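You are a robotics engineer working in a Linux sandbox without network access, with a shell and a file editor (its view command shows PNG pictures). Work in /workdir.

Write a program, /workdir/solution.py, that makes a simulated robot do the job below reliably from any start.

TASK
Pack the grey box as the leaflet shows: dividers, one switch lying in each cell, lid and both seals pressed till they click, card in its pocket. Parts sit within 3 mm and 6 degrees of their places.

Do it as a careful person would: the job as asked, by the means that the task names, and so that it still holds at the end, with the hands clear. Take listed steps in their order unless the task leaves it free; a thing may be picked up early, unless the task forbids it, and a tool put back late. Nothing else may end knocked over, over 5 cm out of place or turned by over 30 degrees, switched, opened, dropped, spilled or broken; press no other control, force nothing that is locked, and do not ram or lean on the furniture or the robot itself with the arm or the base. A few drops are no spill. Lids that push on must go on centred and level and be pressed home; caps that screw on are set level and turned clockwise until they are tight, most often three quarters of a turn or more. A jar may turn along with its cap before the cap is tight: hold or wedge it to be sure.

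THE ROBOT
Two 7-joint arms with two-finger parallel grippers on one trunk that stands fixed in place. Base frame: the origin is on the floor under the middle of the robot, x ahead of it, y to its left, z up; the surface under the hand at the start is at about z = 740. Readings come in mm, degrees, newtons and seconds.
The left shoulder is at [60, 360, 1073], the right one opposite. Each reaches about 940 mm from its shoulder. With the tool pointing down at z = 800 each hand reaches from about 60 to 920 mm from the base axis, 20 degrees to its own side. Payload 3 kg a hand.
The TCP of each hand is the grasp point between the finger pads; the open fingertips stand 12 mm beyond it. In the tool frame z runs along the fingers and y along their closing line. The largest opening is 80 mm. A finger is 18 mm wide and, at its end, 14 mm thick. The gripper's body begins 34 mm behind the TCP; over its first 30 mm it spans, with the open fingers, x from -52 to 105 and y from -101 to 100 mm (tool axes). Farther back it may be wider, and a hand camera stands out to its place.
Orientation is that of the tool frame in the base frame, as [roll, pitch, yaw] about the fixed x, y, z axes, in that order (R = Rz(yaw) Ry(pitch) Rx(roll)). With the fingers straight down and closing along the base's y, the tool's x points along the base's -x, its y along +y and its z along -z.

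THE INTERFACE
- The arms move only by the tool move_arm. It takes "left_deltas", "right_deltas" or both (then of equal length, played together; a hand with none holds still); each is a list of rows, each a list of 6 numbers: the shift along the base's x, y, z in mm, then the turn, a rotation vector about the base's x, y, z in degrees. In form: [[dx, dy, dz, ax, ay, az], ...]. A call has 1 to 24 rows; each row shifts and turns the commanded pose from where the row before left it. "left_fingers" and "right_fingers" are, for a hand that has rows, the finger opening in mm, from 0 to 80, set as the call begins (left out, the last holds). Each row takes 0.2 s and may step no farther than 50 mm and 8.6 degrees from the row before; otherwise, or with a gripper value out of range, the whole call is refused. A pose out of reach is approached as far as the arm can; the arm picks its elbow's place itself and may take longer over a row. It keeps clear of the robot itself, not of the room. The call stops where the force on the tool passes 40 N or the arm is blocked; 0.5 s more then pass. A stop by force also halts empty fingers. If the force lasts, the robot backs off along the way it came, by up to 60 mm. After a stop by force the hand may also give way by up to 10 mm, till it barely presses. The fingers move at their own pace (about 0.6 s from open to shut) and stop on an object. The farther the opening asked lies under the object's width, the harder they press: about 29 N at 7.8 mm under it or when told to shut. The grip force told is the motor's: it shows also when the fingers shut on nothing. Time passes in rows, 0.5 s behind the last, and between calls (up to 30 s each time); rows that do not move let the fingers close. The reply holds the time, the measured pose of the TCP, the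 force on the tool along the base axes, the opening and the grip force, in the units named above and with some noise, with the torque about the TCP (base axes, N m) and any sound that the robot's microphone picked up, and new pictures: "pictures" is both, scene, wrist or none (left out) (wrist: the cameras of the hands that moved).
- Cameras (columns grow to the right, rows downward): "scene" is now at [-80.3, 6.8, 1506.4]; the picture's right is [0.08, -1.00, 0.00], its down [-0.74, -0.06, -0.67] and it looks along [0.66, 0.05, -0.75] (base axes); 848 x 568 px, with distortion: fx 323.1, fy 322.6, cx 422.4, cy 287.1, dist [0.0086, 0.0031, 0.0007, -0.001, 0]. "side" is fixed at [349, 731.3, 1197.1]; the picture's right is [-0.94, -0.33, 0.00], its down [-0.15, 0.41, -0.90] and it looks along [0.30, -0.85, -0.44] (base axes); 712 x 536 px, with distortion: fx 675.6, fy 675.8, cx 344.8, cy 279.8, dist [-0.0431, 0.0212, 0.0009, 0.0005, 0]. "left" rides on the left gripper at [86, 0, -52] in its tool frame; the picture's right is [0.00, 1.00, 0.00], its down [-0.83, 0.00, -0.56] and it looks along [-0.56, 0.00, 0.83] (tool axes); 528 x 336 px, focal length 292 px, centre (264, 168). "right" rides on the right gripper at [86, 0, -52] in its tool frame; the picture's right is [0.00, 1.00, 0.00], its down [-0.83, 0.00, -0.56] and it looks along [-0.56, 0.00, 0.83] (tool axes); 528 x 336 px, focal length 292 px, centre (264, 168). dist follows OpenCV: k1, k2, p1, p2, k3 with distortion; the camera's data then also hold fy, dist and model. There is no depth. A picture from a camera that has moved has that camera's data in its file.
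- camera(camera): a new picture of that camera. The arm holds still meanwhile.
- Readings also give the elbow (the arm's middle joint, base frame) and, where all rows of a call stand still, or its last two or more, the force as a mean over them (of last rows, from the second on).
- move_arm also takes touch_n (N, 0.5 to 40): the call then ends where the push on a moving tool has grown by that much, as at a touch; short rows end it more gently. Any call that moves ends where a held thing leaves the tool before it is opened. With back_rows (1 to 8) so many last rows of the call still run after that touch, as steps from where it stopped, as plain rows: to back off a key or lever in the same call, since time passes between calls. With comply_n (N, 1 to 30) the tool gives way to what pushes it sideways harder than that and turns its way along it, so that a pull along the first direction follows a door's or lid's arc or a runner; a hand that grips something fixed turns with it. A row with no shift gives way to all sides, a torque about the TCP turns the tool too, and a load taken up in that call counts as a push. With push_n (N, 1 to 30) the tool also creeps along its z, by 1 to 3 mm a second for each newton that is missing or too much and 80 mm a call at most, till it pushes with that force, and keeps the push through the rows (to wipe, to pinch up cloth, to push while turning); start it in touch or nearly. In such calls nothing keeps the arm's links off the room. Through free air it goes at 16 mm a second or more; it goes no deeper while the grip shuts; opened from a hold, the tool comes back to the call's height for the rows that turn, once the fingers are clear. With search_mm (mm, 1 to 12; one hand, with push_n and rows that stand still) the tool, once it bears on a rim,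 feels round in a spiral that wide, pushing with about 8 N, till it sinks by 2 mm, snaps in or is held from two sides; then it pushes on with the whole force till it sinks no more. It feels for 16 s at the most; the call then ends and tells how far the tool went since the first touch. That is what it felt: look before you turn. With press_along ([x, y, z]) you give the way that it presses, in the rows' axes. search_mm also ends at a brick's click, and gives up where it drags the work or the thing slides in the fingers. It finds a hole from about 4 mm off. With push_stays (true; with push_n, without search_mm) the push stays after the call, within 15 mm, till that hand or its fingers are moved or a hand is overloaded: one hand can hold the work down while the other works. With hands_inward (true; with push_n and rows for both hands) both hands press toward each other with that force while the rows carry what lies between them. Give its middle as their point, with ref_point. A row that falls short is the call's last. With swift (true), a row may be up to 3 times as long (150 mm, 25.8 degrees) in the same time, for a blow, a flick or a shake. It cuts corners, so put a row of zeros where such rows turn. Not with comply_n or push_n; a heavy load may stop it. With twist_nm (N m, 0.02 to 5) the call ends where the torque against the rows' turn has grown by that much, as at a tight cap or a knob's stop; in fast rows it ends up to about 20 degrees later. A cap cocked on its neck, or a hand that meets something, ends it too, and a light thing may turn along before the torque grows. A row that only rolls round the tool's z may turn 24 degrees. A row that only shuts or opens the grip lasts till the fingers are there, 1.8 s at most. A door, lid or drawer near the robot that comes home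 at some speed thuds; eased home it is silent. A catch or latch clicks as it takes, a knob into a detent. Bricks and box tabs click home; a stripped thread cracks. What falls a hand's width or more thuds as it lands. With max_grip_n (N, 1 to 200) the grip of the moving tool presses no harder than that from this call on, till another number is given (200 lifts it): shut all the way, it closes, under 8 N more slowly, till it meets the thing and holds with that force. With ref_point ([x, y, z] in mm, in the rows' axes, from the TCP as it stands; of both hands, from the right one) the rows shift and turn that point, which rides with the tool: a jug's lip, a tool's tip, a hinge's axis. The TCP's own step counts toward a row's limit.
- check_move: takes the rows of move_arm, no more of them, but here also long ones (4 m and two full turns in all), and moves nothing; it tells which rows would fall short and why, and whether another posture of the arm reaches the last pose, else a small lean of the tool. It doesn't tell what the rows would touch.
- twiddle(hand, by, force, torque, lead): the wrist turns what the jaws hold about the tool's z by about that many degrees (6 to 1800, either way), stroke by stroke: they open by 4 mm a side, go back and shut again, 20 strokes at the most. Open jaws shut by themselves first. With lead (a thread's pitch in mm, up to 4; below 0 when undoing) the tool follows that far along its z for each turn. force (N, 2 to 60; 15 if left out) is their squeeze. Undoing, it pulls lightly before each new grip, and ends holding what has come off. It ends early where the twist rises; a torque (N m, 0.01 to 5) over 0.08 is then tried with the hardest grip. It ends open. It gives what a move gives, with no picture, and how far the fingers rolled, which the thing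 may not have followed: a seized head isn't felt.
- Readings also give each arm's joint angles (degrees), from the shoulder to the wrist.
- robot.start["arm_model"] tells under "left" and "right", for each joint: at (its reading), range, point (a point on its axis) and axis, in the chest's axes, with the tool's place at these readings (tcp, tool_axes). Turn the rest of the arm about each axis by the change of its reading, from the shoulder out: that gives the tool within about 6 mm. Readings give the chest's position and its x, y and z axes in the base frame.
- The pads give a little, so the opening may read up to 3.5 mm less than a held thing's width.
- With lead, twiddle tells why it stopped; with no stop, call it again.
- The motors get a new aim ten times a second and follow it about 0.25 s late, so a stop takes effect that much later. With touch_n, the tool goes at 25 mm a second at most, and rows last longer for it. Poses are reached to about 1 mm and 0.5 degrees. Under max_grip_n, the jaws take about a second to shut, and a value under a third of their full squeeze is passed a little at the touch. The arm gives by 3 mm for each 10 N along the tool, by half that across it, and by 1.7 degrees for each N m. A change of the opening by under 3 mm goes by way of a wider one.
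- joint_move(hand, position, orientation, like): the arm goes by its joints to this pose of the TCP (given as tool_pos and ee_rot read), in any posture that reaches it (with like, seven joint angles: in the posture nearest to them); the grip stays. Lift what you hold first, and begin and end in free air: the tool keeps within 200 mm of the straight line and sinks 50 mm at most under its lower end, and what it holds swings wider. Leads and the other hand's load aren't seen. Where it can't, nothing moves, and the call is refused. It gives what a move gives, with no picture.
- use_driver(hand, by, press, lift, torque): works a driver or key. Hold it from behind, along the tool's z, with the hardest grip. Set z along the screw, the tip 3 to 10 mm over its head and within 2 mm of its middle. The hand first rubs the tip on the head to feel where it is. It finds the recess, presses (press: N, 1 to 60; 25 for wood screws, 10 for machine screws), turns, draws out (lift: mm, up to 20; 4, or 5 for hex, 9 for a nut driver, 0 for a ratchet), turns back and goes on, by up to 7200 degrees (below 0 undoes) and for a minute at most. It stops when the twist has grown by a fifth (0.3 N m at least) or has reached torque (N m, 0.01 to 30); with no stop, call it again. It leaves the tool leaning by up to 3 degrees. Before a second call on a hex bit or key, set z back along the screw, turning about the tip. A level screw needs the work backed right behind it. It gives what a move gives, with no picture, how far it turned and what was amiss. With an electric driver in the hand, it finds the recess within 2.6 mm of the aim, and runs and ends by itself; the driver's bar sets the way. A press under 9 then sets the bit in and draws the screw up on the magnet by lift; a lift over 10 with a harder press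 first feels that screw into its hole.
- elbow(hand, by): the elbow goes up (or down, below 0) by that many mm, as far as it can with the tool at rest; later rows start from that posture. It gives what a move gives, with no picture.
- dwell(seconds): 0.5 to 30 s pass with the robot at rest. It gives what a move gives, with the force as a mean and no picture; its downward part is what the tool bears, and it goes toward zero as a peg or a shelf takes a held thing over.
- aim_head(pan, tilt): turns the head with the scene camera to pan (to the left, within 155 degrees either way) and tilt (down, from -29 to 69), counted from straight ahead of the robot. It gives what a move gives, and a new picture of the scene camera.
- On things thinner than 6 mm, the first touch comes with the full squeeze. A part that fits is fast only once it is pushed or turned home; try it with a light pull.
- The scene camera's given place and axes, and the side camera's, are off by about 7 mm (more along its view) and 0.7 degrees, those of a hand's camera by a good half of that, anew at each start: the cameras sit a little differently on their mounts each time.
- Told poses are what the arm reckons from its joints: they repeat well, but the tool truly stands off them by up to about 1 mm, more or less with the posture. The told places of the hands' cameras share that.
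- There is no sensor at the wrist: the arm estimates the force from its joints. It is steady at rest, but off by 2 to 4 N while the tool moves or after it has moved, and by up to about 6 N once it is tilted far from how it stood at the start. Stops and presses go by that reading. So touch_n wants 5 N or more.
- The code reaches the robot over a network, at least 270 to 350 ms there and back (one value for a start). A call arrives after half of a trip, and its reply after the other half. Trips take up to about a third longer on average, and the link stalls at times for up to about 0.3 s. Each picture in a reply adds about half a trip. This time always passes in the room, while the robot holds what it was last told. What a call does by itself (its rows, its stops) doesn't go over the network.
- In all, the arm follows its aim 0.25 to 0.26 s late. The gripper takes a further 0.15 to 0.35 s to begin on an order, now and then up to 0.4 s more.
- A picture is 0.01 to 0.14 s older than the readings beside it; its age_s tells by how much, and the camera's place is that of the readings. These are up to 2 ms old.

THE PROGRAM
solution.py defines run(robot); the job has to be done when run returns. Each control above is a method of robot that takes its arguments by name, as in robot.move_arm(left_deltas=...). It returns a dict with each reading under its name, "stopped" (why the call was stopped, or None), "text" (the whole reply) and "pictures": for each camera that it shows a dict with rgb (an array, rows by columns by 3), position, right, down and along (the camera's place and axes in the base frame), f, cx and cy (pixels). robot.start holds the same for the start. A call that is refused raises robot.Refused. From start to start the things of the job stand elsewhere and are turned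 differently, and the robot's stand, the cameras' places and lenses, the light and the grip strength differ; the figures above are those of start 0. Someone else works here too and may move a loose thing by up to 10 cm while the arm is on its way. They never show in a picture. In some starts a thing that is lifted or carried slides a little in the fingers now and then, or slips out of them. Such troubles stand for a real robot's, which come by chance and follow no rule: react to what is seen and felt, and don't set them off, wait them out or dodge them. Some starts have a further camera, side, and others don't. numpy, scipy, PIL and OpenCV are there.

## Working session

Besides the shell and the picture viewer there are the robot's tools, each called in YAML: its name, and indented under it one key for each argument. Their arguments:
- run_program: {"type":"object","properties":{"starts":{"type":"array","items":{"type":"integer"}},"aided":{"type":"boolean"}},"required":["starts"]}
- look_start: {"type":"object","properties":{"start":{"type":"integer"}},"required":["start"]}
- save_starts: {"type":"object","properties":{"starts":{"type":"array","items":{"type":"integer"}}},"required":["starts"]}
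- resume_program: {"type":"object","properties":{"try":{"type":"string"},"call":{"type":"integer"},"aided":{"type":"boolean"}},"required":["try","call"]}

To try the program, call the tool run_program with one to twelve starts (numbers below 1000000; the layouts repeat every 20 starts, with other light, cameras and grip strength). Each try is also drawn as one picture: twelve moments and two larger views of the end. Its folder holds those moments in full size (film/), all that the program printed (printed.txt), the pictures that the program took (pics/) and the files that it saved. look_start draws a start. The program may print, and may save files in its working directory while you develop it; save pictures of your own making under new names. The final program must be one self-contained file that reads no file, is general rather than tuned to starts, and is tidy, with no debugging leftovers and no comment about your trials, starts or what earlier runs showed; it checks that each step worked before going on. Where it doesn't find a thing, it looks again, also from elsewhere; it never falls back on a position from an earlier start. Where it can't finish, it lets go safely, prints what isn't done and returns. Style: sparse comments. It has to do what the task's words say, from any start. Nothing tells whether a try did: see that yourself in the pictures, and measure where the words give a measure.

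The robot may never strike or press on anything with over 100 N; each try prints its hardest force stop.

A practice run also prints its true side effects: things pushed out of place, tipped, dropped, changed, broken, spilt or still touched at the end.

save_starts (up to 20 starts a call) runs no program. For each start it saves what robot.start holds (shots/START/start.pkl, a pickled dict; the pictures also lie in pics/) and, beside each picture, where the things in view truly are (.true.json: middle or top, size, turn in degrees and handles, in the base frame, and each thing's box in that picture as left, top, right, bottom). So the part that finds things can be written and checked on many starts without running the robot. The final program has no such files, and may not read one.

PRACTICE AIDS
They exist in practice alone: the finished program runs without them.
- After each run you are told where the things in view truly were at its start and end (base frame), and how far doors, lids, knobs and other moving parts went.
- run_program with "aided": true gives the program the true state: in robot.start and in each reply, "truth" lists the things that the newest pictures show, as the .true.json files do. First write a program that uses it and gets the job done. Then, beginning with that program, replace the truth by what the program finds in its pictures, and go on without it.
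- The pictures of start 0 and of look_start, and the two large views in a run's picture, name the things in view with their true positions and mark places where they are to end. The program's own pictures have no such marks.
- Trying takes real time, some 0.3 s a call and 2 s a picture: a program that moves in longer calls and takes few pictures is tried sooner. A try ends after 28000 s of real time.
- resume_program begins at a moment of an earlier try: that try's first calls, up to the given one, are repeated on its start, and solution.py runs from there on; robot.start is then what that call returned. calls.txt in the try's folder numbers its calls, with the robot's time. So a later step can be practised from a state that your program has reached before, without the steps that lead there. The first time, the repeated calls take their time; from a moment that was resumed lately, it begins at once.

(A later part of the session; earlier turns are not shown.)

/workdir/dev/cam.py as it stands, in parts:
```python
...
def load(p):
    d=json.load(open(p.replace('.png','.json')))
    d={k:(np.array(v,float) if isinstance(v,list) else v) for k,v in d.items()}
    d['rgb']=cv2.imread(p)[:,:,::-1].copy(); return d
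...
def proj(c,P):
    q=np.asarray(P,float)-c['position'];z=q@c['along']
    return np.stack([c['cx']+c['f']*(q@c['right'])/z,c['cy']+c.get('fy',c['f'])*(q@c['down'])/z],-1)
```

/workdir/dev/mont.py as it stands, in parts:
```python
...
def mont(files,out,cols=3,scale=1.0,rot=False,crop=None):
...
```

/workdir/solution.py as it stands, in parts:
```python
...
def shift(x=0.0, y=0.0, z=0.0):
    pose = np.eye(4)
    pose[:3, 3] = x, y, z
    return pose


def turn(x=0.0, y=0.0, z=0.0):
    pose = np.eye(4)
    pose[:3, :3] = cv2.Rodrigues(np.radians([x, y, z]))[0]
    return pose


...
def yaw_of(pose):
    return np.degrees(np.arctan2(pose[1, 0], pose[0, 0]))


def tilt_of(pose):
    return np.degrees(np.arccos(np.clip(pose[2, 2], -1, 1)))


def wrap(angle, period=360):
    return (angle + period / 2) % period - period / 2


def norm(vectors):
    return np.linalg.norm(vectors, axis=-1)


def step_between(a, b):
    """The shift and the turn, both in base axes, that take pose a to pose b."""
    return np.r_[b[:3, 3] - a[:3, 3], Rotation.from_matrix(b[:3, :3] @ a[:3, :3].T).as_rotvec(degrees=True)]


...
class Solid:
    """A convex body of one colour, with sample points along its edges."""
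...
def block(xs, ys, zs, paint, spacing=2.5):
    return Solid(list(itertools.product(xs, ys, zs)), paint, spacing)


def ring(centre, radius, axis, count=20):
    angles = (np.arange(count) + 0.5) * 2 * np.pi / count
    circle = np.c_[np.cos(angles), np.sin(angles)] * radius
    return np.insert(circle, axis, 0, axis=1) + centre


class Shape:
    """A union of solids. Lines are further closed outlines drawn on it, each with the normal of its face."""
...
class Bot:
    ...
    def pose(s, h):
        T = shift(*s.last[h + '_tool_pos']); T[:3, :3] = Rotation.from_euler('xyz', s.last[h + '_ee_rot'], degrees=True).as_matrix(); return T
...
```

View /workdir/start0/pics/000_scene.png

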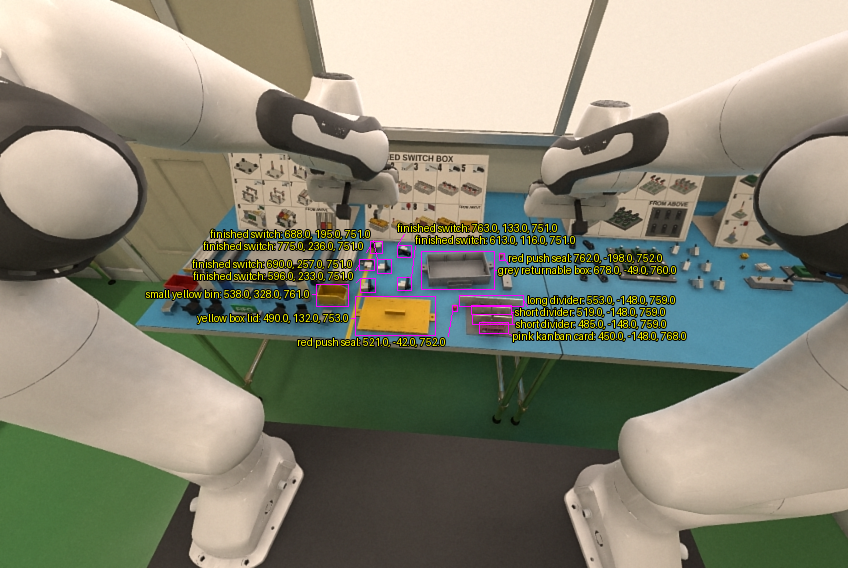

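```bash
cd /workdir && cat dev/m3.py dev/m4.py dev/fitbox.py dev/col.py dev/cam.py dev/mont.py; sed -n 150,260p solution.py | tail -50
```

```text
from fitbox import *
import fitbox
Lv={i:V(P+f'{i:03d}_left.png') for i in (67,70,72,75,79,81,85,87,91,93,96,98)}
def swb(p):
    zc=p['zc']
    def plate(x0,r0,x1,r1,y0,y1): return Solid(np.vstack([ring((x,y,zc),r,1) for x,r in((x0,r0),(x1,r1)) for y in(y0,y1)]),'black')
    S=[plate(p['px0'],p['pr0'],p['px1'],p['pr1'],p['py0'],p['py1']),
       Solid(np.vstack([ring((p['bx'],p['py0'],zc),p['br0'],1),ring((p['bx'],p['by1'],zc),p['br1'],1),ring((p['bx'],p['by2'],zc),p['br2'],1)]),'black'),
       Solid(np.vstack([ring((p['bx'],p['by2'],zc),p['br3'],1),ring((p['bx'],p['by3'],zc),p['br3'],1)]),'black'),
       block((p['wx0'],p['wx1']),(p['py1'],p['wy1']),(zc-p['wh1'],zc+p['wh1']),'white'),
       block((p['wx1'],p['wx2']),(p['py1'],p['wy2']),(zc-p['wh2'],zc+p['wh2']),'white'),
       block((p['wx2'],p['wx3']),(p['py1'],p['wy3']),(zc-p['wh2'],zc+p['wh2']),'white')]
    return S,[]
def sealb(p):
    return [Solid(np.vstack([ring((0,0,z),r,2) for z,r in((p['sz0'],p['sr']),(p['sz1']-1,p['sr']),(p['sz1'],p['sr']-1))]),'black'),
            Solid(np.vstack([ring((0,0,z),r,2) for z,r in((0,p['st']),(3,p['sp']),(p['sz0'],p['sp']))]),'black')],[]
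def lidb(p):
    S=[block((-p['La'],p['La']),(-p['Lb'],p['Lb']),(0,p['Lh']),'y'),block((-p['Hx'],p['Hx']),(-p['Hy'],p['Hy']),(p['Lh'],p['Hz']),'y')];Ln=[]
    for s in(1,-1):
        S+=[block((s*p['La'],s*p['Tx']),(-p['Ty'],p['Ty']),(0,p['Tz']),'y')];Ln+=[(ring((s*p['Thx'],0,p['Tz']),p['Tr'],2,16),(0,0,1))]
    return S,Ln
def fingb(p):
    S=[]
    for s in(1,-1):
        S+=[block((-p['fw'],p['fw']),(s*(40+p['f1']),s*(40+p['f2'])),(p['fz0'],p['fz1']),'w',1.0)]
    return S,[]
par.update({'lz':33,'hr':3.75,'lz0':26})
sw=dict(zc=11,px0=-13.5,pr0=11,px1=14.5,pr1=10,py0=-10,py1=-3,bx=-12.5,br0=8.5,by1=-12,br1=10,by2=-18,br2=5,by3=-21.5,br3=4.5,wx0=-20.5,wx1=-8,wx2=-5,wx3=3.5,wy1=21.5,wy2=13,wy3=15.5,wh1=8,wh2=7)
seal=dict(sz0=12,sz1=25,sr=7,st=1,sp=2.3)
lid=dict(La=101,Lb=61,Lh=10,Hx=30,Hy=4,Hz=26,Tx=118,Ty=13,Tz=3,Thx=110,Tr=3.75)
par.update(sw);par.update(seal);par.update(lid);par.update(Sx=547,Sy=179,Syaw=59,Ex=658,Ey=32,Lx=326,Ly=203,Lyaw=92,S2x=463,S2y=164,S2yaw=175)
def sv(p):
    for v in Lv.values(): v.cam=v.told@nudge(np.array([p[f'm{i}'] for i in range(6)]))
g=lambda *a:[Lv[i] for i in a]
items=[(mk,pf,g(70,72,75,79,81,85)),(maker(swb),lambda p,v:shift(p['Sx'],p['Sy'],p['z'])@turn(z=p['Syaw']),g(67,70,72,75,79,81)),
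 (maker(sealb),lambda p,v:shift(p['Ex'],p['Ey'],p['z']),g(85,87)),(maker(lidb),lambda p,v:shift(p['Lx'],p['Ly'],p['z'])@turn(z=p['Lyaw']),g(91,93,96,98))]
poses=['x','y','yaw','Sx','Sy','Syaw','Ex','Ey','Lx','Ly','Lyaw']
par=bundle(items,par,M+poses,sv,Ls=(14,10,8,6,4,3),prior=dict(m0=3,m1=3,m2=3,m3=.3,m4=.3,m5=.3))
par=bundle(items,par,M+poses+['z']+list(sw)+list(seal)+list(lid),sv,Ls=(4,3,3,2,2),prior={k:1 for k in list(sw)+list(seal)+list(lid)})
o=[(m(par),f(par,0)) for m,f,_ in items]
mont([draw(Lv[i],o,3,(190,100,340,235)) for i in (67,70,72,75,79,87)],'/workdir/pics/a.png',3)
from fitbox import *
src=open('m3.py').read().split("par.update({'lz'")[0]; exec(src)
par.update({'lz':33,'hr':3.75,'lz0':26,'fl':4})
lid=dict(La=101,Lb=61,Lh=9.5,Hx=29.5,Hy=4.7,Hz=25.5,Tx=118,Ty=13,Tz=4.5,Thx=110,Tr=3.75)
fing=dict(f1=9.3,f2=14,fz0=-6,fz1=12.2,fw=8.75)
par.update(lid);par.update(fing);par.update(Lx=326.1,Ly=203.5,Lyaw=92.4,x=506.1,y=7.4,x2=505.2,y2=6.4,z2=740,yaw2=-90.2)
par.update({f'm{i}':v for i,v in enumerate((.64,.52,2.9,.11,.13,.19))});par.update({f'n{i}':v for i,v in enumerate((-1.23,-2.5,-3.5,-.46,-.2,.2))})
NOM=shift(86.3,0,-52.1)@turn(y=-34.2)@turn(z=90)
def sv(p):
    for v in R: v.cam=v.told@nudge(np.array([p[f'm{i}'] for i in range(6)]))
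    for v in Lv.values(): v.cam=v.told@nudge(np.array([p[f'n{i}'] for i in range(6)]))
def fingb(p):
    S=[]
    for s in(1,-1):
        S+=[block((p['fw']-.01,p['fw']),(s*(40+p['f1']),s*(40+p['f2'])),(p['fz0'],p['fz1']),'w',1.0)]
    return S,[]
fm=maker(fingb);fm.isfinger=1
g=lambda *a:[Lv[i] for i in a]
items=[(mk,pf,R[:12]),(mk,lambda p,v:shift(p['x2'],p['y2'],p['z2'])@turn(z=p['yaw2']),g(70,72,75,79,81,85,87)),(maker(lidb),lambda p,v:shift(p['Lx'],p['Ly'],p['z2'])@turn(z=p['Lyaw']),g(91,93,96,98)),(fm,lambda p,v:v.told@inv(NOM),[R[0],R[3],R[8]]+g(67,79,81))]
N=[f'n{i}' for i in range(6)]
par=bundle(items,par,['f1','f2','fz0','fz1'],sv,Ls=(6,4,3))
par=bundle(items,par,M+N+['x','y','z','yaw','x2','y2','z2','yaw2','Lx','Ly','Lyaw']+list(lid)+list(fing),sv,Ls=(3,2,2))
par.update(fz1=12.2,fw=8.75)
par=bundle(items,par,M+N+['x','y','z','yaw','x2','y2','z2','yaw2','Lx','Ly','Lyaw']+list(lid)+['f1','f2','fz0'],sv,Ls=(4,3,2,2))
mont([draw(v,[(fm(par),v.told@inv(NOM))],3,(50,240,490,336)) for v in (R[0],Lv[67])],'/workdir/pics/a.png',1)
from geo import *; from mont import mont
P='/workdir/runs/004_start14/pics/'
R=[V(P+f'{i:03d}_right.png') for i in (17,19,21,24,26,28,31,34,37,43,45,47,52,59)]
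def boxb(p):
    a,b,w,h=p['a'],p['b'],p['w'],p['h'];S=[];Ln=[]
    for s in(1,-1):
        S+=[block((-a,a),(s*(b-w),s*b),(0,h),'grey'),block((s*(a-w),s*a),(-b+w,b-w),(0,h),'grey')]
        S+=[block((s*a,s*p['lx']),(-p['ly'],p['ly']),(p['lz0'],p['lz']),'grey')]
        Ln+=[(ring((s*p['hx'],0,p['lz']),p['hr'],2,16),(0,0,1))]
    S+=[block((-a+w,a-w),(-b+w,b-w),(0,p['fl']),'grey')]
    return S,Ln
mk=maker(boxb)
par=dict(a=98,b=58,w=3,h=40,lx=118,ly=13,lz=32,lz0=24,hx=110,hr=4,fl=3,x=506,y=6,z=740,yaw=-90,f=292.5,k=0,**{f'm{i}':0 for i in range(6)})
def sv(p):
    for v in R: v.cam=v.told@nudge(np.array([p[f'm{i}'] for i in range(6)])); v.f=p['f'];v.k=p['k']
pf=lambda p,v:shift(p['x'],p['y'],p['z'])@turn(z=p['yaw'])
M=[f'm{i}' for i in range(6)]
if __name__=='__main__':
    par=bundle([(mk,pf,R)],par,M+['x','y','yaw'],sv,Ls=(16,12,8,6,4,3))
    par=bundle([(mk,pf,R)],par,M+['x','y','yaw','z','a','b','w','lx','ly','lz','hx','hr','lz0'],sv,Ls=(4,3,2,2))
    p2=bundle([(mk,pf,R)],par,M+['x','y','yaw','z','a','b','w','lx','ly','lz','hx','hr','f','k','h'],sv,Ls=(2,2))
    sv(par)
    mont([draw(v,[(mk(par),pf(par,v))],1) for v in R[:12]],'/workdir/pics/a.png',3)
from geo import *; from cam import proj; import pickle,json
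def truth(s): return [v for v in json.load(open(f'/workdir/shots/{s}/pics/000_scene.true.json')).values() if isinstance(v,list)][0]
if __name__=='__main__':
  D={}
  for s in range(20):
    c=pickle.load(open(f'../shots/{s}/start.pkl','rb'))['pictures'];T=truth(s)
    g=lambda n:[shift(*t['centre'][:2],740)@turn(z=t['yaw']) for t in T if n in t['name']]
    for cn in('left','right','scene'):
        im=cv2.GaussianBlur(c[cn]['rgb'].astype(np.float32),(0,0),0.8)
        def patch(P,r=2):
            u,v=proj(c[cn],P).round().astype(int)
            if not(r<u<im.shape[1]-r and r<v<(240 if cn!='scene' else 500)): return None
            return im[v-r:v+r+1,u-r:u+r+1].reshape(-1,3)
        bl=im[(im[...,2]>im[...,0]*1.5)&(im[...,2]>im[...,1])&(im[...,2]>60)];ref=np.median(bl,0)
        def add(n,p,key=None):
            if p is None: return
            x=np.median(p,0) if key is None else np.median(p[np.argsort(key(p))[-4:]],0)
            D.setdefault(n,[]).append([np.log(x[2]+8)-np.log(x[0]+8),np.log(x[1]+8)-np.log(x[0]+8),x.mean()/ref.mean(),x.mean()])
        add('blue',ref[None])
        B=g('grey ret')[0]
        add('blue far',patch(apply(B,[-180,130,0])))
        add('box floor',patch(apply(B,[0,25,4])));add('box front',patch(apply(B,[70,-52,20]),1) if cn=='scene' else None)
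        add('lid',patch(apply(g('lid')[0],[60,0,9])))
        add('card',patch(apply(g('card')[0],[0,0,40]),4),lambda p:p[:,0]-p[:,1])
        add('divider',patch(apply(g('long div')[0],[-70,0,33]),6),lambda p:p[:,0])
        for E in g('seal'): add('seal',patch(apply(E,[0,0,20]),7),lambda p:p[:,0]-p[:,1])
        for E in g('finished'):
            if cn=='left': add('white',patch(apply(E,[-10,8,17]),6),lambda p:p[:,0]);add('black',patch(apply(E,[-10,-8,17]),6),lambda p:-p[:,2])
        add('leaflet',patch(g('card')[0][:3,3]+[450,100,60],8),lambda p:p[:,2])
  for n,v in D.items(): print(n,len(v),*[np.percentile(np.array(v)[:,i],[2,15,50,85,98]) for i in range(3)])
import json,numpy as np,cv2
def load(p):
    d=json.load(open(p.replace('.png','.json')))
    d={k:(np.array(v,float) if isinstance(v,list) else v) for k,v in d.items()}
    d['rgb']=cv2.imread(p)[:,:,::-1].copy(); return d
def ray(c,u,v):
    d=c['along']+c['right']*(u-c['cx'])/c['f']+c['down']*(v-c['cy'])/c.get('fy',c['f']); return d/np.linalg.norm(d)
def onz(c,u,v,z):
    d=ray(c,u,v); return c['position']+d*(z-c['position'][2])/d[2]
def tri(obs):
    A=np.zeros((3,3));b=np.zeros(3)
    for c,u,v in obs:
        d=ray(c,u,v);M=np.eye(3)-np.outer(d,d);A+=M;b+=M@c['position']
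    return np.linalg.solve(A,b)
def proj(c,P):
    q=np.asarray(P,float)-c['position'];z=q@c['along']
    return np.stack([c['cx']+c['f']*(q@c['right'])/z,c['cy']+c.get('fy',c['f'])*(q@c['down'])/z],-1)
import sys,cv2,numpy as np
def mont(files,out,cols=3,scale=1.0,rot=False,crop=None):
    ims=[]
    for f in files:
        im=cv2.imread(f) if isinstance(f,str) else f
        if crop: im=im[crop[1]:crop[3],crop[0]:crop[2]]
        if rot: im=im[::-1,::-1]
        im=cv2.resize(im,None,fx=scale,fy=scale,interpolation=cv2.INTER_CUBIC)
        if isinstance(f,str): cv2.putText(im,f.split('/')[-1],(3,12),0,0.45,(0,255,0),1)
        ims.append(im)
    h=max(i.shape[0] for i in ims);w=max(i.shape[1] for i in ims)
    ims=[cv2.copyMakeBorder(i,0,h-i.shape[0],0,w-i.shape[1],0) for i in ims]
    while len(ims)%cols: ims.append(np.zeros_like(ims[0]))
    cv2.imwrite(out,np.vstack([np.hstack(ims[i:i+cols]) for i in range(0,len(ims),cols)]))
if __name__=='__main__':
    mont(sys.argv[5:],sys.argv[1],int(sys.argv[2]),float(sys.argv[3]),int(sys.argv[4]))
        return o
def run(robot):
    b = Bot(robot)
    t = [t for t in robot.start['truth'] if 'grey ret' in t['name']][0]
    B = shift(*t['centre'][:2], 740) @ turn(z=t['yaw']) @ shift(0, 6)
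    for h, s in (('right', 1), ('left', -1)):
        o = 'left' if s > 0 else 'right'
        b.go(o, tool(450, 420 * s, 1000))
        for hd in (-30, 0, 45, 90, 135):
            for back, side, z in ((-20, 0, 130), (10, 30, 90), (-70, -40, 200))[:3 if hd in (0, 90) else 1]:
                b.go(h, B @ turn(z=90 + s * hd) @ tool(back, side, z), hold=1, pictures='wrist')
        for f in (60, 40, 20, 0):
            b.go(h, [0] * 6, fingers=f, pictures='wrist')
        b.go(h, B @ turn(z=90) @ tool(0, 0, 110), fingers=80, hold=1, pictures='wrist')
        for d in ((0, 0), (0.5, 0), (0.5, 0), (0, 0), (-0.5, 0), (0, 0.5), (0, -0.5), (2, 2), (-2, -2)):
            b.go(h, [*d, 0, 0, 0, 0], pictures='wrist')
        b.go(h, [0] * 6, hold=10, pictures='wrist')
        b.go(h, [0, 0, -20, 0, 0, 0], step=3, pictures='wrist')
        b.go(h, [0, 0, 100, 0, 0, 0])
    print(' ' * 4000)


# ---- development only
import pickle, time, traceback
np.set_printoptions(precision=2, suppress=True, linewidth=220)
LOG = []
class Logged:
    def __init__(self, robot):
        self._r = robot; self.start = robot.start; self.Refused = robot.Refused
        self._keep('start', {}, robot.start)
    def _keep(self, name, kw, out):
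        o = dict(out)
        o['pictures'] = {k: {**v, 'rgb': cv2.imencode('.png', v['rgb'])[1]} for k, v in (out.get('pictures') or {}).items()}
        for k, v in (out.get('pictures') or {}).items(): v['call'] = len(LOG)
        LOG.append((name, kw, o))
    def __getattr__(self, name):
        def call(**kw):
            out = getattr(self._r, name)(**kw); self._keep(name, kw, out); return out
        return call
FITS = []
_run = run
def run(robot):
    t = time.process_time()
    try:
        _run(Logged(robot))
    except Exception:
        print(traceback.format_exc())
    finally:
        pickle.dump((LOG, FITS), open('log.pkl', 'wb'))
        print('cpu %.0f s, calls %d' % (time.process_time() - t, len(LOG)))
```

```bash
cd /workdir && python3 -c "
import json,pickle
t=json.load(open('shots/3/pics/000_scene.true.json'))
print(json.dumps(t)[:3500])
s=pickle.load(open('shots/3/start.pkl','rb'))
print(s.keys()); print(s['arm_model']); print({k:{a:b for a,b in v.items() if a!='rgb'} for k,v in s['pictures'].items()})
"; ls shots/3/pics
```

```text
{"time_s": 0.0, "things": [{"name": "grey returnable box", "centre": [600.0, -94.0, 760.0], "size": [236.0, 128.0, 40.0], "yaw": -88.0, "tilt": 0, "foot_top_z": [740.0, 780.0], "box": [369, 236, 467, 290]}, {"name": "short divider", "centre": [469.0, -198.0, 759.0], "size": [109.0, 3.0, 32.0], "yaw": -90.0, "tilt": 0, "foot_top_z": [743.0, 775.0], "box": [447, 294, 496, 309]}, {"name": "short divider", "centre": [435.0, -198.0, 759.0], "size": [109.0, 3.0, 32.0], "yaw": -90.0, "tilt": 0, "foot_top_z": [743.0, 775.0], "box": [450, 306, 500, 321]}, {"name": "long divider", "centre": [503.0, -198.0, 759.0], "size": [189.0, 3.0, 32.0], "yaw": -90.0, "tilt": 0, "foot_top_z": [743.0, 775.0], "box": [428, 281, 509, 299]}, {"name":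 "finished switch", "centre": [562.0, 192.0, 751.0], "size": [49.0, 43.0, 22.0], "yaw": -172.0, "tilt": 0, "foot_top_z": [740.0, 762.0], "box": [289, 279, 309, 299]}, {"name": "finished switch", "centre": [731.0, -98.0, 751.0], "size": [49.0, 43.0, 22.0], "yaw": 129.0, "tilt": 0, "foot_top_z": [740.0, 762.0], "box": [405, 221, 426, 236]}, {"name": "finished switch", "centre": [640.0, 192.0, 751.0], "size": [49.0, 43.0, 22.0], "yaw": 48.0, "tilt": 0, "foot_top_z": [740.0, 762.0], "box": [295, 257, 313, 275]}, {"name": "finished switch", "centre": [628.0, 100.0, 751.0], "size": [49.0, 43.0, 22.0], "yaw": -41.0, "tilt": 0, "foot_top_z": [740.0, 762.0], "box": [327, 258, 349, 275]}, {"name": "finished switch", "centre": [713.0, 200.0, 751.0], "size": [49.0, 43.0, 22.0], "yaw": 2.0, "tilt": 0, "foot_top_z": [740.0, 762.0], "box": [290, 236, 309, 253]}, {"name": "finished switch", "centre": [720.0, 68.0, 751.0], "size": [49.0, 43.0, 22.0], "yaw": -11.0, "tilt": 0, "foot_top_z": [740.0, 762.0], "box": [342, 230, 360, 247]}, {"name": "pink kanban card", "centre": [400.0, -198.0, 768.0], "size": [72.0, 2.0, 50.0], "yaw": -90.0, "tilt": 3, "foot_top_z": [743.0, 793.0], "box": [461, 317, 496, 332]}, {"name": "yellow box lid", "centre": [445.0, 96.0, 753.0], "size": [236.0, 122.0, 26.0], "yaw": -88.0, "tilt": 0, "foot_top_z": [740.0, 766.0], "box": [286, 299, 396, 359]}, {"name": "red push seal", "centre": [742.0, -220.0, 752.0], "size": [14.0, 14.0, 25.0], "yaw": -177.0, "tilt": 0, "foot_top_z": [740.0, 765.0], "box": [456, 218, 462, 227]}, {"name": "red push seal", "centre": [666.0, -322.0, 752.0], "size": [14.0, 14.0, 25.0], "yaw": -85.0, "tilt": 0, "foot_top_z": [740.0, 765.0], "box": [500, 234, 506, 243]}, {"name": "small yellow bin", "centre": [488.0, 278.0, 761.0], "size": [48.0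, 80.0, 42.0], "yaw": 3.0, "tilt": 0, "foot_top_z": [740.0, 782.0], "box": [234, 300, 278, 332]}, {"name": "white glide track", "centre": [638.0, 273.0, 759.0], "size": [56.0, 190.0, 38.0], "yaw": -90.0, "tilt": 0, "foot_top_z": [740.0, 778.0], "box": [247, 234, 282, 299]}]}
dict_keys(['stopped', 'text', 'time_s', 'left_tool_pos', 'left_ee_rot', 'left_wrist_force', 'left_wrist_torque', 'left_opening', 'left_grip_force', 'left_joint angles', 'left_elbow', 'right_tool_pos', 'right_ee_rot', 'right_wrist_force', 'right_wrist_torque', 'right_opening', 'right_grip_force', 'right_joint angles', 'right_elbow', 'chest position', 'chest axes', 'head pan, tilt', 'pictures', 'arm_model'])
{'left': {'at': [20.85, 2.11, 4.88, 129.12, -0.24, 48.81, 25.92], 'range': [[-164.0, 164.0], [-99.0, 99.0], [-164.0, 164.0], [6.0, 174.0], [-164.0, 164.0], [-33.0, 179.0], [-209.0, 119.0]], 'point': [[60.0, 360.0, 0.0], [60.0, 360.0, 0.0], [70.9, 355.9, 315.8], [145.1, 320.1, 312.8], [454.0, 170.5, 121.8], [454.0, 170.5, 121.8], [533.2, 132.1, 14.7]], 'axis': [[0.0, 0.0, -1.0], [0.356, 0.9345, 0.0], [-0.0344, 0.0131, -0.9993], [0.4341, 0.9008, -0.0031], [-0.6767, 0.3284, 0.659], [0.4366, 0.8997, 0.0], [0.0004, -0.0002, 1.0]], 'slides': [False, False, False, False, False, False, False], 'tcp': [533.1, 132.2, -85.3], 'tool_axes': [[-1.0, -0.0005, 0.0004], [-0.0005, 1.0, 0.0002], [-0.0004, 0.0002, -1.0]]}, 'right': {'at': [6.29, 1.62, 4.77, 124.1, -0.14, 54.27, 11.14], 'range': [[-164.0, 164.0], [-99.0, 99.0], [-164.0, 164.0], [6.0, 174.0], [-164.0, 164.0], [-33.0, 179.0], [-209.0, 119.0]], 'point': [[60.0, -360.0, 0.0], [60.0, -360.0, 0.0], [68.9, -359.0, 315.9], [149.8, -343.2, 313.5], [503.0, -273.8, 156.3], [503.0, -273.8, 156.3], [589.3, -256.8, 49.4]], 'axis': [[0.0, 0.0, 1.0], [-0.1096, 0.994,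 0.0], [0.0281, 0.0031, 0.9996], [-0.1918, 0.9814, 0.0024], [0.7965, 0.1571, -0.5838], [-0.1932, 0.9812, 0.0004], [0.0001, 0.0004, -1.0]], 'slides': [False, False, False, False, False, False, False], 'tcp': [589.4, -256.7, -50.6], 'tool_axes': [[-1.0, -0.0001, -0.0001], [-0.0001, 1.0, 0.0004], [0.0001, 0.0004, -1.0]]}}
{'scene': {'position': array([ -83.1,   -9.9, 1502.8]), 'right': array([-0.1212, -0.9926,  0.    ]), 'down': array([-0.7686,  0.0939, -0.6328]), 'along': array([ 0.6282, -0.0767, -0.7743]), 'f': 414.8, 'cx': 422.4, 'cy': 287.1, 'fy': 414.3, 'dist': array([ 0.0086,  0.0031,  0.0007, -0.001 ,  0.    ]), 'model': 'radial', 'age_s': 0.048}, 'right': {'position': array([ 502.7, -256.5, 1074.6]), 'right': array([-1.3e-03,  1.0e+00, -2.0e-04]), 'down': array([0.8266, 0.0013, 0.5629]), 'along': array([ 5.629e-01,  6.000e-04, -8.266e-01]), 'f': 292.5, 'cx': 264.0, 'cy': 168.0, 'age_s': 0.032}, 'left': {'position': array([ 446.4,  132.7, 1039.7]), 'right': array([-1.3e-03,  1.0e+00, -6.0e-04]), 'down': array([0.8268, 0.0013, 0.5626]), 'along': array([ 5.626e-01,  3.000e-04, -8.268e-01]), 'f': 292.5, 'cx': 264.0, 'cy': 168.0, 'age_s': 0.049}, 'side': {'position': array([ 135.2,  617.9, 1050.1]), 'right': array([-0.8605, -0.5095,  0.    ]), 'down': array([-0.1216,  0.2053, -0.9711]), 'along': array([ 0.4948, -0.8356, -0.2386]), 'f': 671.0, 'cx': 344.8, 'cy': 279.8, 'fy': 671.2, 'dist': array([-0.0431,  0.0212,  0.0009,  0.0005,  0.    ]), 'model': 'radial', 'age_s': 0.02}}
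000_left.json
000_left.png
000_left.true.json
000_right.json
000_right.png
000_right.true.json
000_scene.json
000_scene.png
000_scene.true.json
000_side.json
000_side.png
000_side.true.json
```

```bash
cd /workdir && P=runs/004_start14/pics; python3 dev/mont.py pics/r1.png 3 1.0 0 $P/017_right.png $P/028_right.png $P/050_right.png $P/055_right.png $P/067_left.png $P/085_left.png $P/091_left.png $P/096_left.png $P/062_right.png 2>&1 | tail -1; ls $P | grep png | tr '\n' ' '
```

```text
000_left.png 000_right.png 000_scene.png 000_side.png 005_right.png 007_right.png 009_right.png 012_right.png 017_right.png 019_right.png 021_right.png 024_right.png 026_right.png 028_right.png 031_right.png 034_right.png 037_right.png 039_right.png 043_right.png 045_right.png 047_right.png 050_right.png 052_right.png 055_right.png 057_right.png 059_right.png 062_right.png 067_left.png 070_left.png 072_left.png 075_left.png 079_left.png 081_left.png 085_left.png 087_left.png 091_left.png 093_left.png 096_left.png 098_left.png 
```

```bash
cd /workdir && cat > dev/layouts.py <<'E'
import sys; sys.path.insert(0,'/workdir/dev')
import pickle,numpy as np,cv2
from cam import proj
from mont import mont
ims=[]
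for s in range(20):
    c=pickle.load(open(f'/workdir/shots/{s}/start.pkl','rb'))['pictures']['scene']
    X,Y=np.meshgrid(np.arange(1000,200,-2.5),np.arange(480,-480,-2.5),indexing='ij')
    uv=proj(c,np.dstack([X,Y,X*0+745])).astype(np.float32)
    im=cv2.remap(c['rgb'][:,:,::-1],uv[...,0],uv[...,1],cv2.INTER_CUBIC)
    cv2.putText(im,str(s),(3,20),0,0.7,(0,255,0),2); ims.append(im)
mont(ims,'/workdir/pics/layouts.png',5)
E
python3 dev/layouts.py
```

```text
(no output)
```

View /workdir/pics/r1.png

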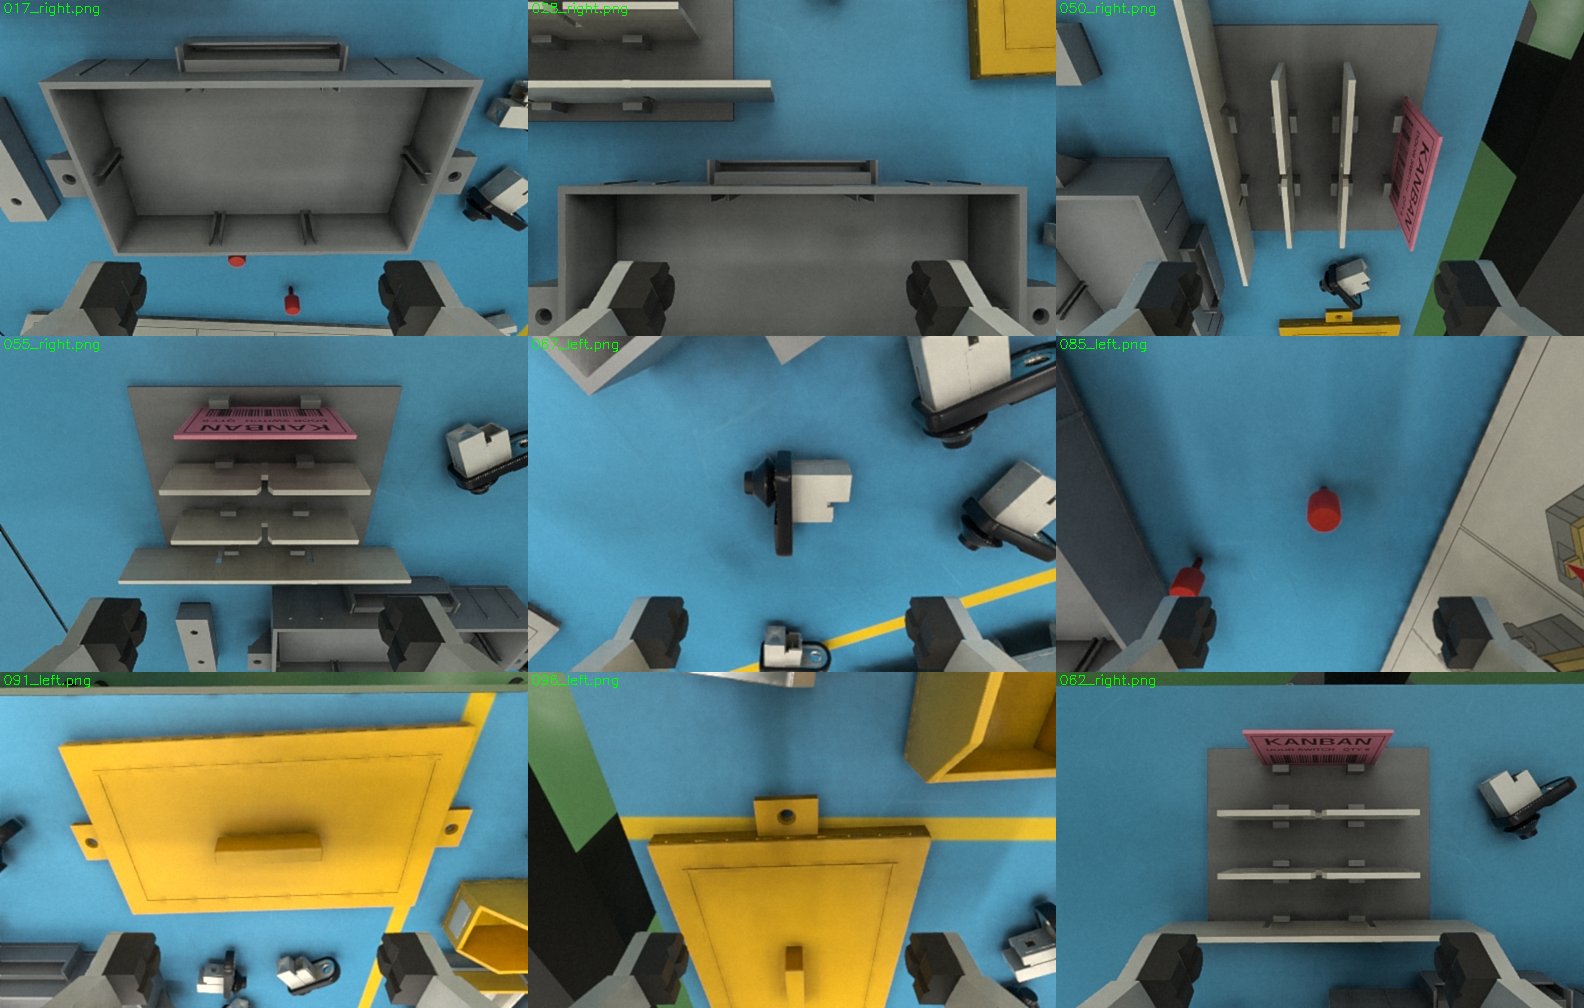

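View /workdir/pics/layouts.png

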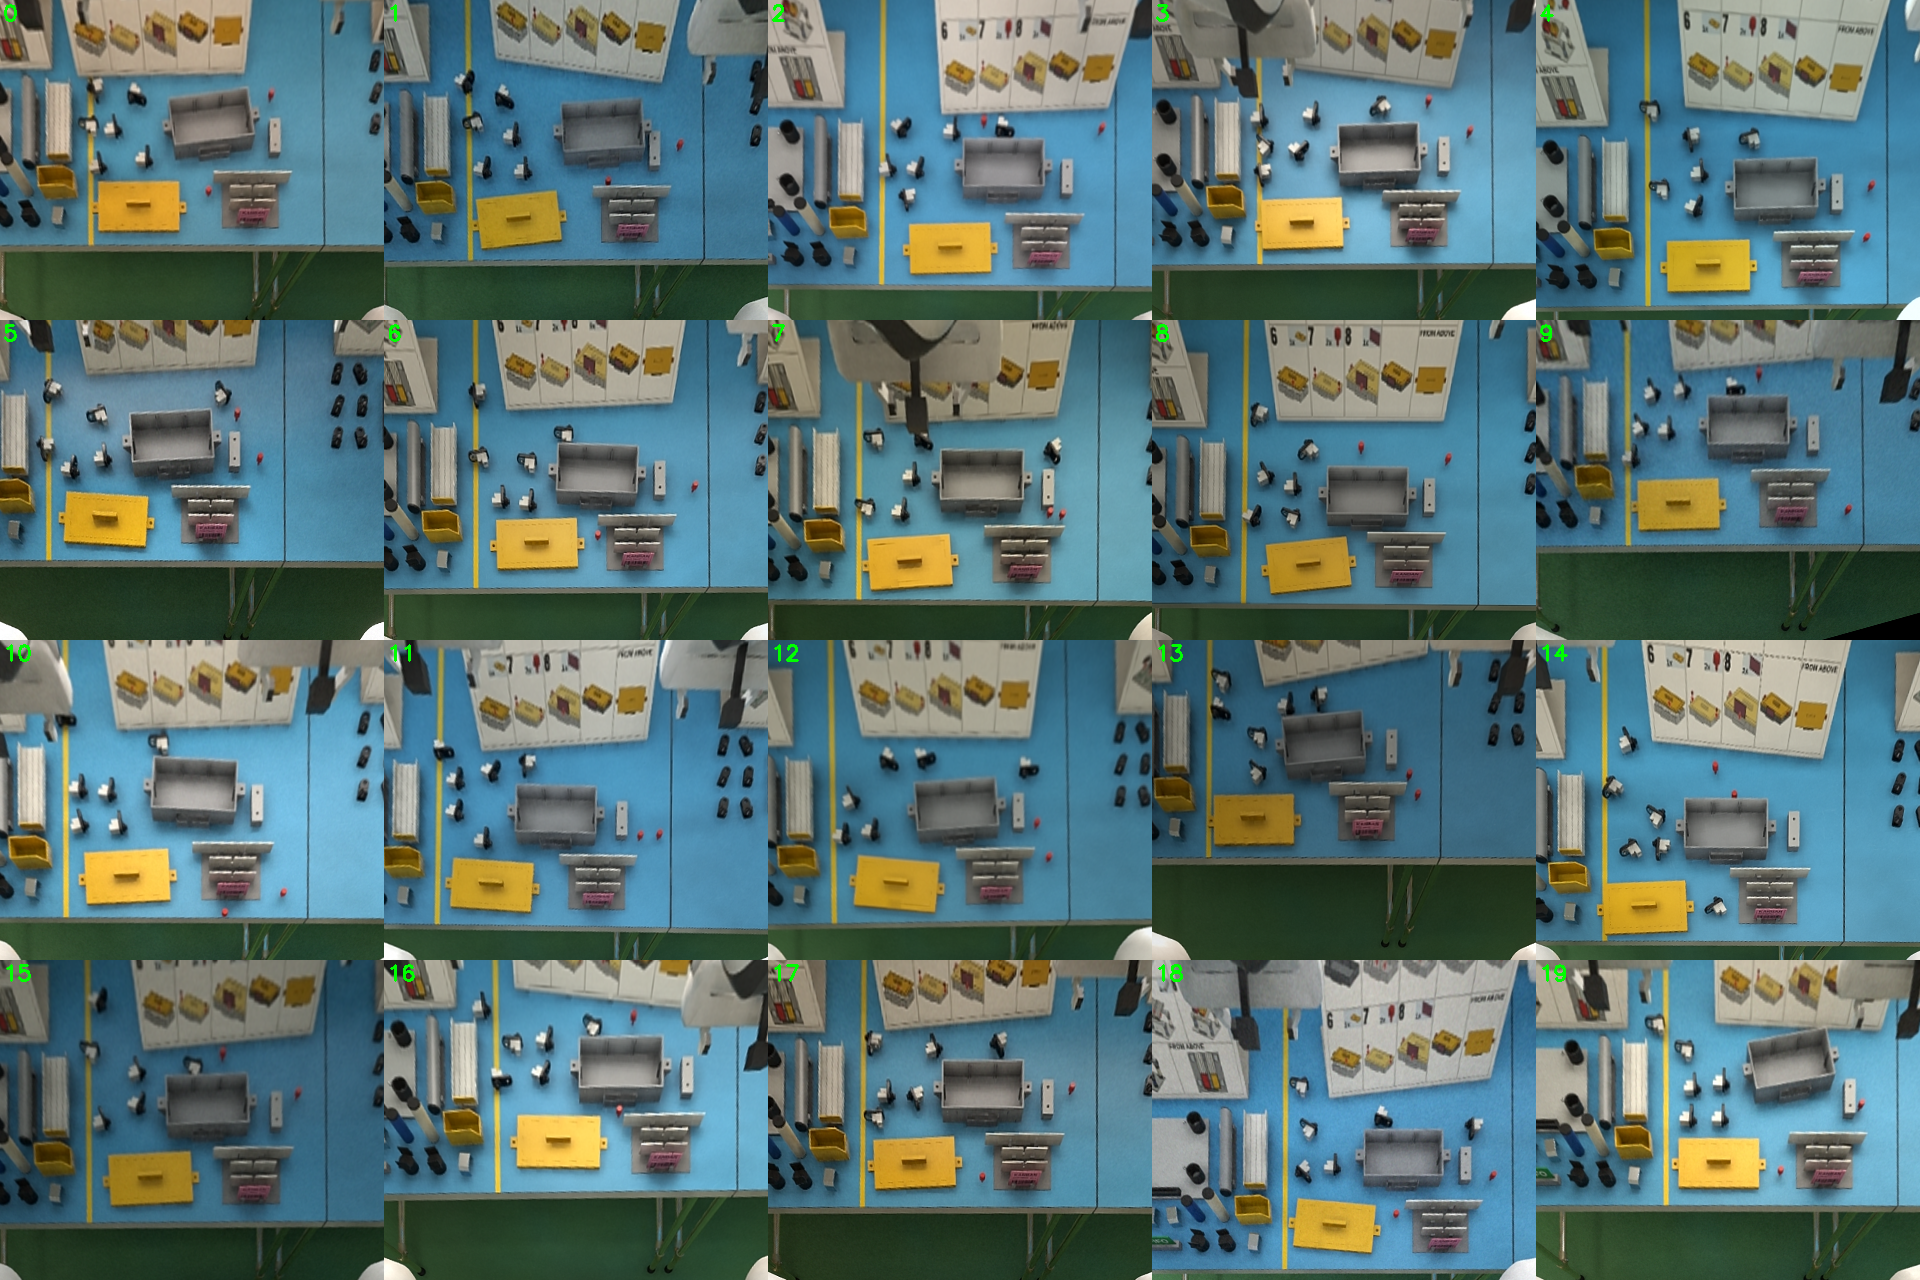

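```bash
cd /workdir && cat > src/b_models.py <<'E'


# ---------------------------------------------------------------- the parts, each about the middle of its foot

def box_shape():
    solids = [block((-95, 95), (-55, 55), (0, 4), 'grey'),
              block((-36.5, 36.5), (-64.3, -58), (1, 26.5), 'grey'),
              block((-36.5, 36.5), (-70, -68.5), (1, 18), 'grey')]
    for s in (1, -1):
        lug = [(s * x, y, z) for x, z in ((98, 12), (98, 33), (118, 33), (118, 26)) for y in (-13, 13)]
        solids += [block((-98, 98), (s * 55, s * 58), (0, 40), 'grey'),
                   block((s * 95, s * 98), (-55, 55), (0, 40), 'grey'),
                   block((s * 36.5, s * 40.5), (-70, -58), (1, 27.5), 'grey'),
                   Solid(lug, 'grey')]
    return Shape(solids, [(ring((x, 0, 33), 3.75, 2, 12), (0, 0, 1)) for x in (-110, 110)])


def divider_shape(half, slots, mouth):
    """A plate with slots that open at the height mouth and end half way up."""
    neck = mouth + np.sign(16 - mouth) * 3
    solids = [block((-half, half), (-1.5, 1.5), (16, 32 - mouth), 'pale', 1.5)]
    for low, high in zip([-half] + slots, slots + [half]):
        a, b = low in slots, high in slots
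        solids.append(Solid([(x, y, z) for gap, z in ((1.9, 16), (1.9, neck), (4.5, mouth))
                             for x in (low + a * gap, high - b * gap) for y in (-1.5, 1.5)], 'pale', 1.5))
    return Shape(solids)


def switch_shape():
    def turned(*rings):
        return Solid(np.vstack([ring((x, y, 11.1), radius, 1, 16) for x, y, radius in rings]), 'black', 1.5)

    return Shape([turned((-14, -9.8, 11.1), (-14, -2.4, 11.1), (14.5, -9.8, 10.5), (14.5, -2.4, 10.5)),
                  turned((-13.4, -9.8, 8.6), (-13.4, -12.3, 10.3), (-13.4, -17.7, 4.7)),
                  turned((-13.4, -17.7, 4.7), (-13.4, -21.2, 4.7)),
                  block((-20.1, -7.5), (-2.4, 21.1), (4.6, 17.6), 'white', 1.5),
                  block((-7.5, -4.6), (-2.4, 12.6), (4.6, 17.6), 'white', 1.5),
                  block((-4.6, 3.4), (-2.4, 15.2), (4.6, 17.6), 'white', 1.5)])


def lid_shape():
    solids = [block((-100.9, 100.9), (-60.95, 60.95), (0, 9.1), 'yellow'),
              block((-29.5, 29.5), (-4.75, 4.75), (9.1, 25), 'yellow')]
    solids += [block((s * 100.9, s * 118), (-13.1, 13.1), (0, 4.55), 'yellow') for s in (1, -1)]
    return Shape(solids, [(ring((x, 0, 4.55), 3.8, 2, 12), (0, 0, 1)) for x in (-110, 110)])


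def seal_shape():
    def turned(*rings):
        return Solid(np.vstack([ring((0, 0, z), radius, 2) for z, radius in rings]), 'red', 1.5)

    return Shape([turned((13, 6.85), (25, 6.85)), turned((0, 1.2), (3, 2.3), (13, 2.3))])


def finger_shape(opening):
    solids = []
    for s in (1, -1):
        pad = s * opening / 2
        solids += [block((-8.8, 8.8), (pad, pad + s * 14.6), (-8, TIP), 'black'),
                   Solid([(x * half, pad + s * y, z) for half, thick, z in ((8.8, 14.6, -8), (10.5, 28, -30), (10.5, 28, -45))
                          for x in (1, -1) for y in (0, thick)], 'white', 4)]
    return Shape(solids)


def finger_marks(opening):
    """The white strips beside the pads, which the hand's camera always sees."""
    return Shape([block((8.49, 8.5), (s * (opening / 2 + 9.57), s * (opening / 2 + 14.57)), (-5.8, 9.83), 'white', 0.5)
                  for s in (1, -1)])


TABLE = 740.0
TIP = 10.5
DOWN = turn(y=180)
MOUNT = shift(86.3, 0, -52.1) @ turn(y=-34.2) @ turn(z=90)
BOX, SWITCH, LID, SEAL = box_shape(), switch_shape(), lid_shape(), seal_shape()
SHORT, LONG = divider_shape(54.5, [0], 32), divider_shape(94.5, [-32.17, 32.17], 0)
CARD = Shape([block((-36, 36), (-1, 1), (0, 50), 'pink', 1)])
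E
cat > src/d_arm.py <<'E'


# ---------------------------------------------------------------- an arm

def upright(x, y, z, heading=0.0):
    return shift(x, y, z) @ turn(z=heading) @ DOWN


def lean_of(pose):
    """The shortest turn that takes straight down to the tool's z."""
    axis = np.cross((0, 0, -1), pose[:3, 2])
    return axis / max(norm(axis), 1e-9) * (180 - tilt_of(pose))


class Arm:
    def __init__(self, robot, side):
        self.robot, self.side = robot, side
        self.sign = 1 if side == 'left' else -1
        self.shoulder = np.array([60, 360 * self.sign, 1073])
        self.mount = MOUNT
        self.read(robot.start)
        self.aim = self.pose

    def read(self, reply):
        self.pose = shift(*reply[f'{self.side}_tool_pos'])
        self.pose[:3, :3] = Rotation.from_euler('xyz', reply[f'{self.side}_ee_rot'], degrees=True).as_matrix()
        self.opening = reply[f'{self.side}_opening']
        self.force = np.array(reply[f'{self.side}_wrist_force'])

    def twist(self, pose):
        """The tool's heading, counted so that the wrist can turn there, and how far that is from mid-range."""
        out = pose[:3, 3] - self.shoulder
        middle = np.degrees(np.arctan2(out[1], out[0])) - 45 * self.sign
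        off = wrap(yaw_of(turn(*-lean_of(pose)) @ pose @ DOWN) - middle)
        return middle + off, abs(off)

    def rows(self, start, goal, pace=45.0, swing=8.0):
        a, b = (np.r_[pose[:3, 3], lean_of(pose), self.twist(pose)[0]] for pose in (start, goal))
        count = int(max(norm((b - a)[:3]) / pace, norm((b - a)[3:]) / swing)) + 1
        way = [shift(*p[:3]) @ turn(*p[3:6]) @ turn(z=p[6]) @ DOWN for p in np.linspace(a, b, count + 1)]
        return [step_between(p, q).tolist() for p, q in zip(way, way[1:])]

    def go(self, *goals, pace=45.0, rest=0, fingers=None, look=False, **options):
        rows = [row for a, b in zip((self.aim,) + goals, goals) for row in self.rows(a, b, pace)]
        rows += [[0] * 6] * (rest + look)
        if fingers is not None:
            options[f'{self.side}_fingers'] = float(fingers)
        for first in range(0, len(rows), 24):
            if look and first + 24 >= len(rows):
                options['pictures'] = 'wrist'
            reply = self.robot.move_arm(**{f'{self.side}_deltas': rows[first:first + 24]}, **options)
            self.read(reply)
            if reply['stopped']:
                break
        self.aim = self.pose if reply['stopped'] else goals[-1] if goals else self.aim
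        return reply
E
cat > dev/x_survey.py <<'E'

def run(robot):
    t = [t for t in robot.start['truth'] if 'grey ret' in t['name']][0]
    B = shift(*t['centre'][:2], 740) @ turn(z=t['yaw']) @ shift(0, 6)
    arms = [Arm(robot, 'left'), Arm(robot, 'right')]
    def park(a): return upright(330, 480 * a.sign, 1020)
    def rep(a, o):
        e = step_between(a.pose, a.aim)
        if o['stopped'] or norm(e) > 2: print(a.side, o['stopped'], e, a.pose[:3, 3])
    arms[1].go(park(arms[1]))
    for a in arms:
        for x, pitch in ((600, 0), (470, 12), (340, 25)):
            cam = shift(x, 190 * a.sign, 1050) @ turn(y=pitch) @ DOWN @ shift(*-MOUNT[:3, 3])
            rep(a, a.go(cam, look=True))
        for hd, back, z in ((0, 0, 110), (-75, -10, 130), (-150, 15, 120)):
            out = B[:3, 3] - a.shoulder
            rep(a, a.go(shift(*B[:3, 3]) @ turn(z=hd * a.sign) @ upright(back, 0, z), look=True))
        rep(a, a.go(park(a)))
E
cat > build.sh <<'E'
#!/bin/bash
# usage: build.sh [extra files...]   (no args: final, without logger)
cd /workdir; cat src/*.py "$@" > solution.py; python3 -c "import ast;ast.parse(open('solution.py').read())"; wc -l solution.py
E
chmod +x build.sh; ./build.sh dev/x_survey.py dev/logger.py; time python3 -c "
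exec(open('solution.py').read())
for s in (BOX,SWITCH,LID,SEAL,SHORT,LONG,CARD): print(len(s.point),len(s.planes))"
```

```text
328 solution.py
1174 66
518 90
696 24
400 64
416 20
672 28
496 6
real	0m1.255s
user	0m0.663s
sys	0m0.177s
```

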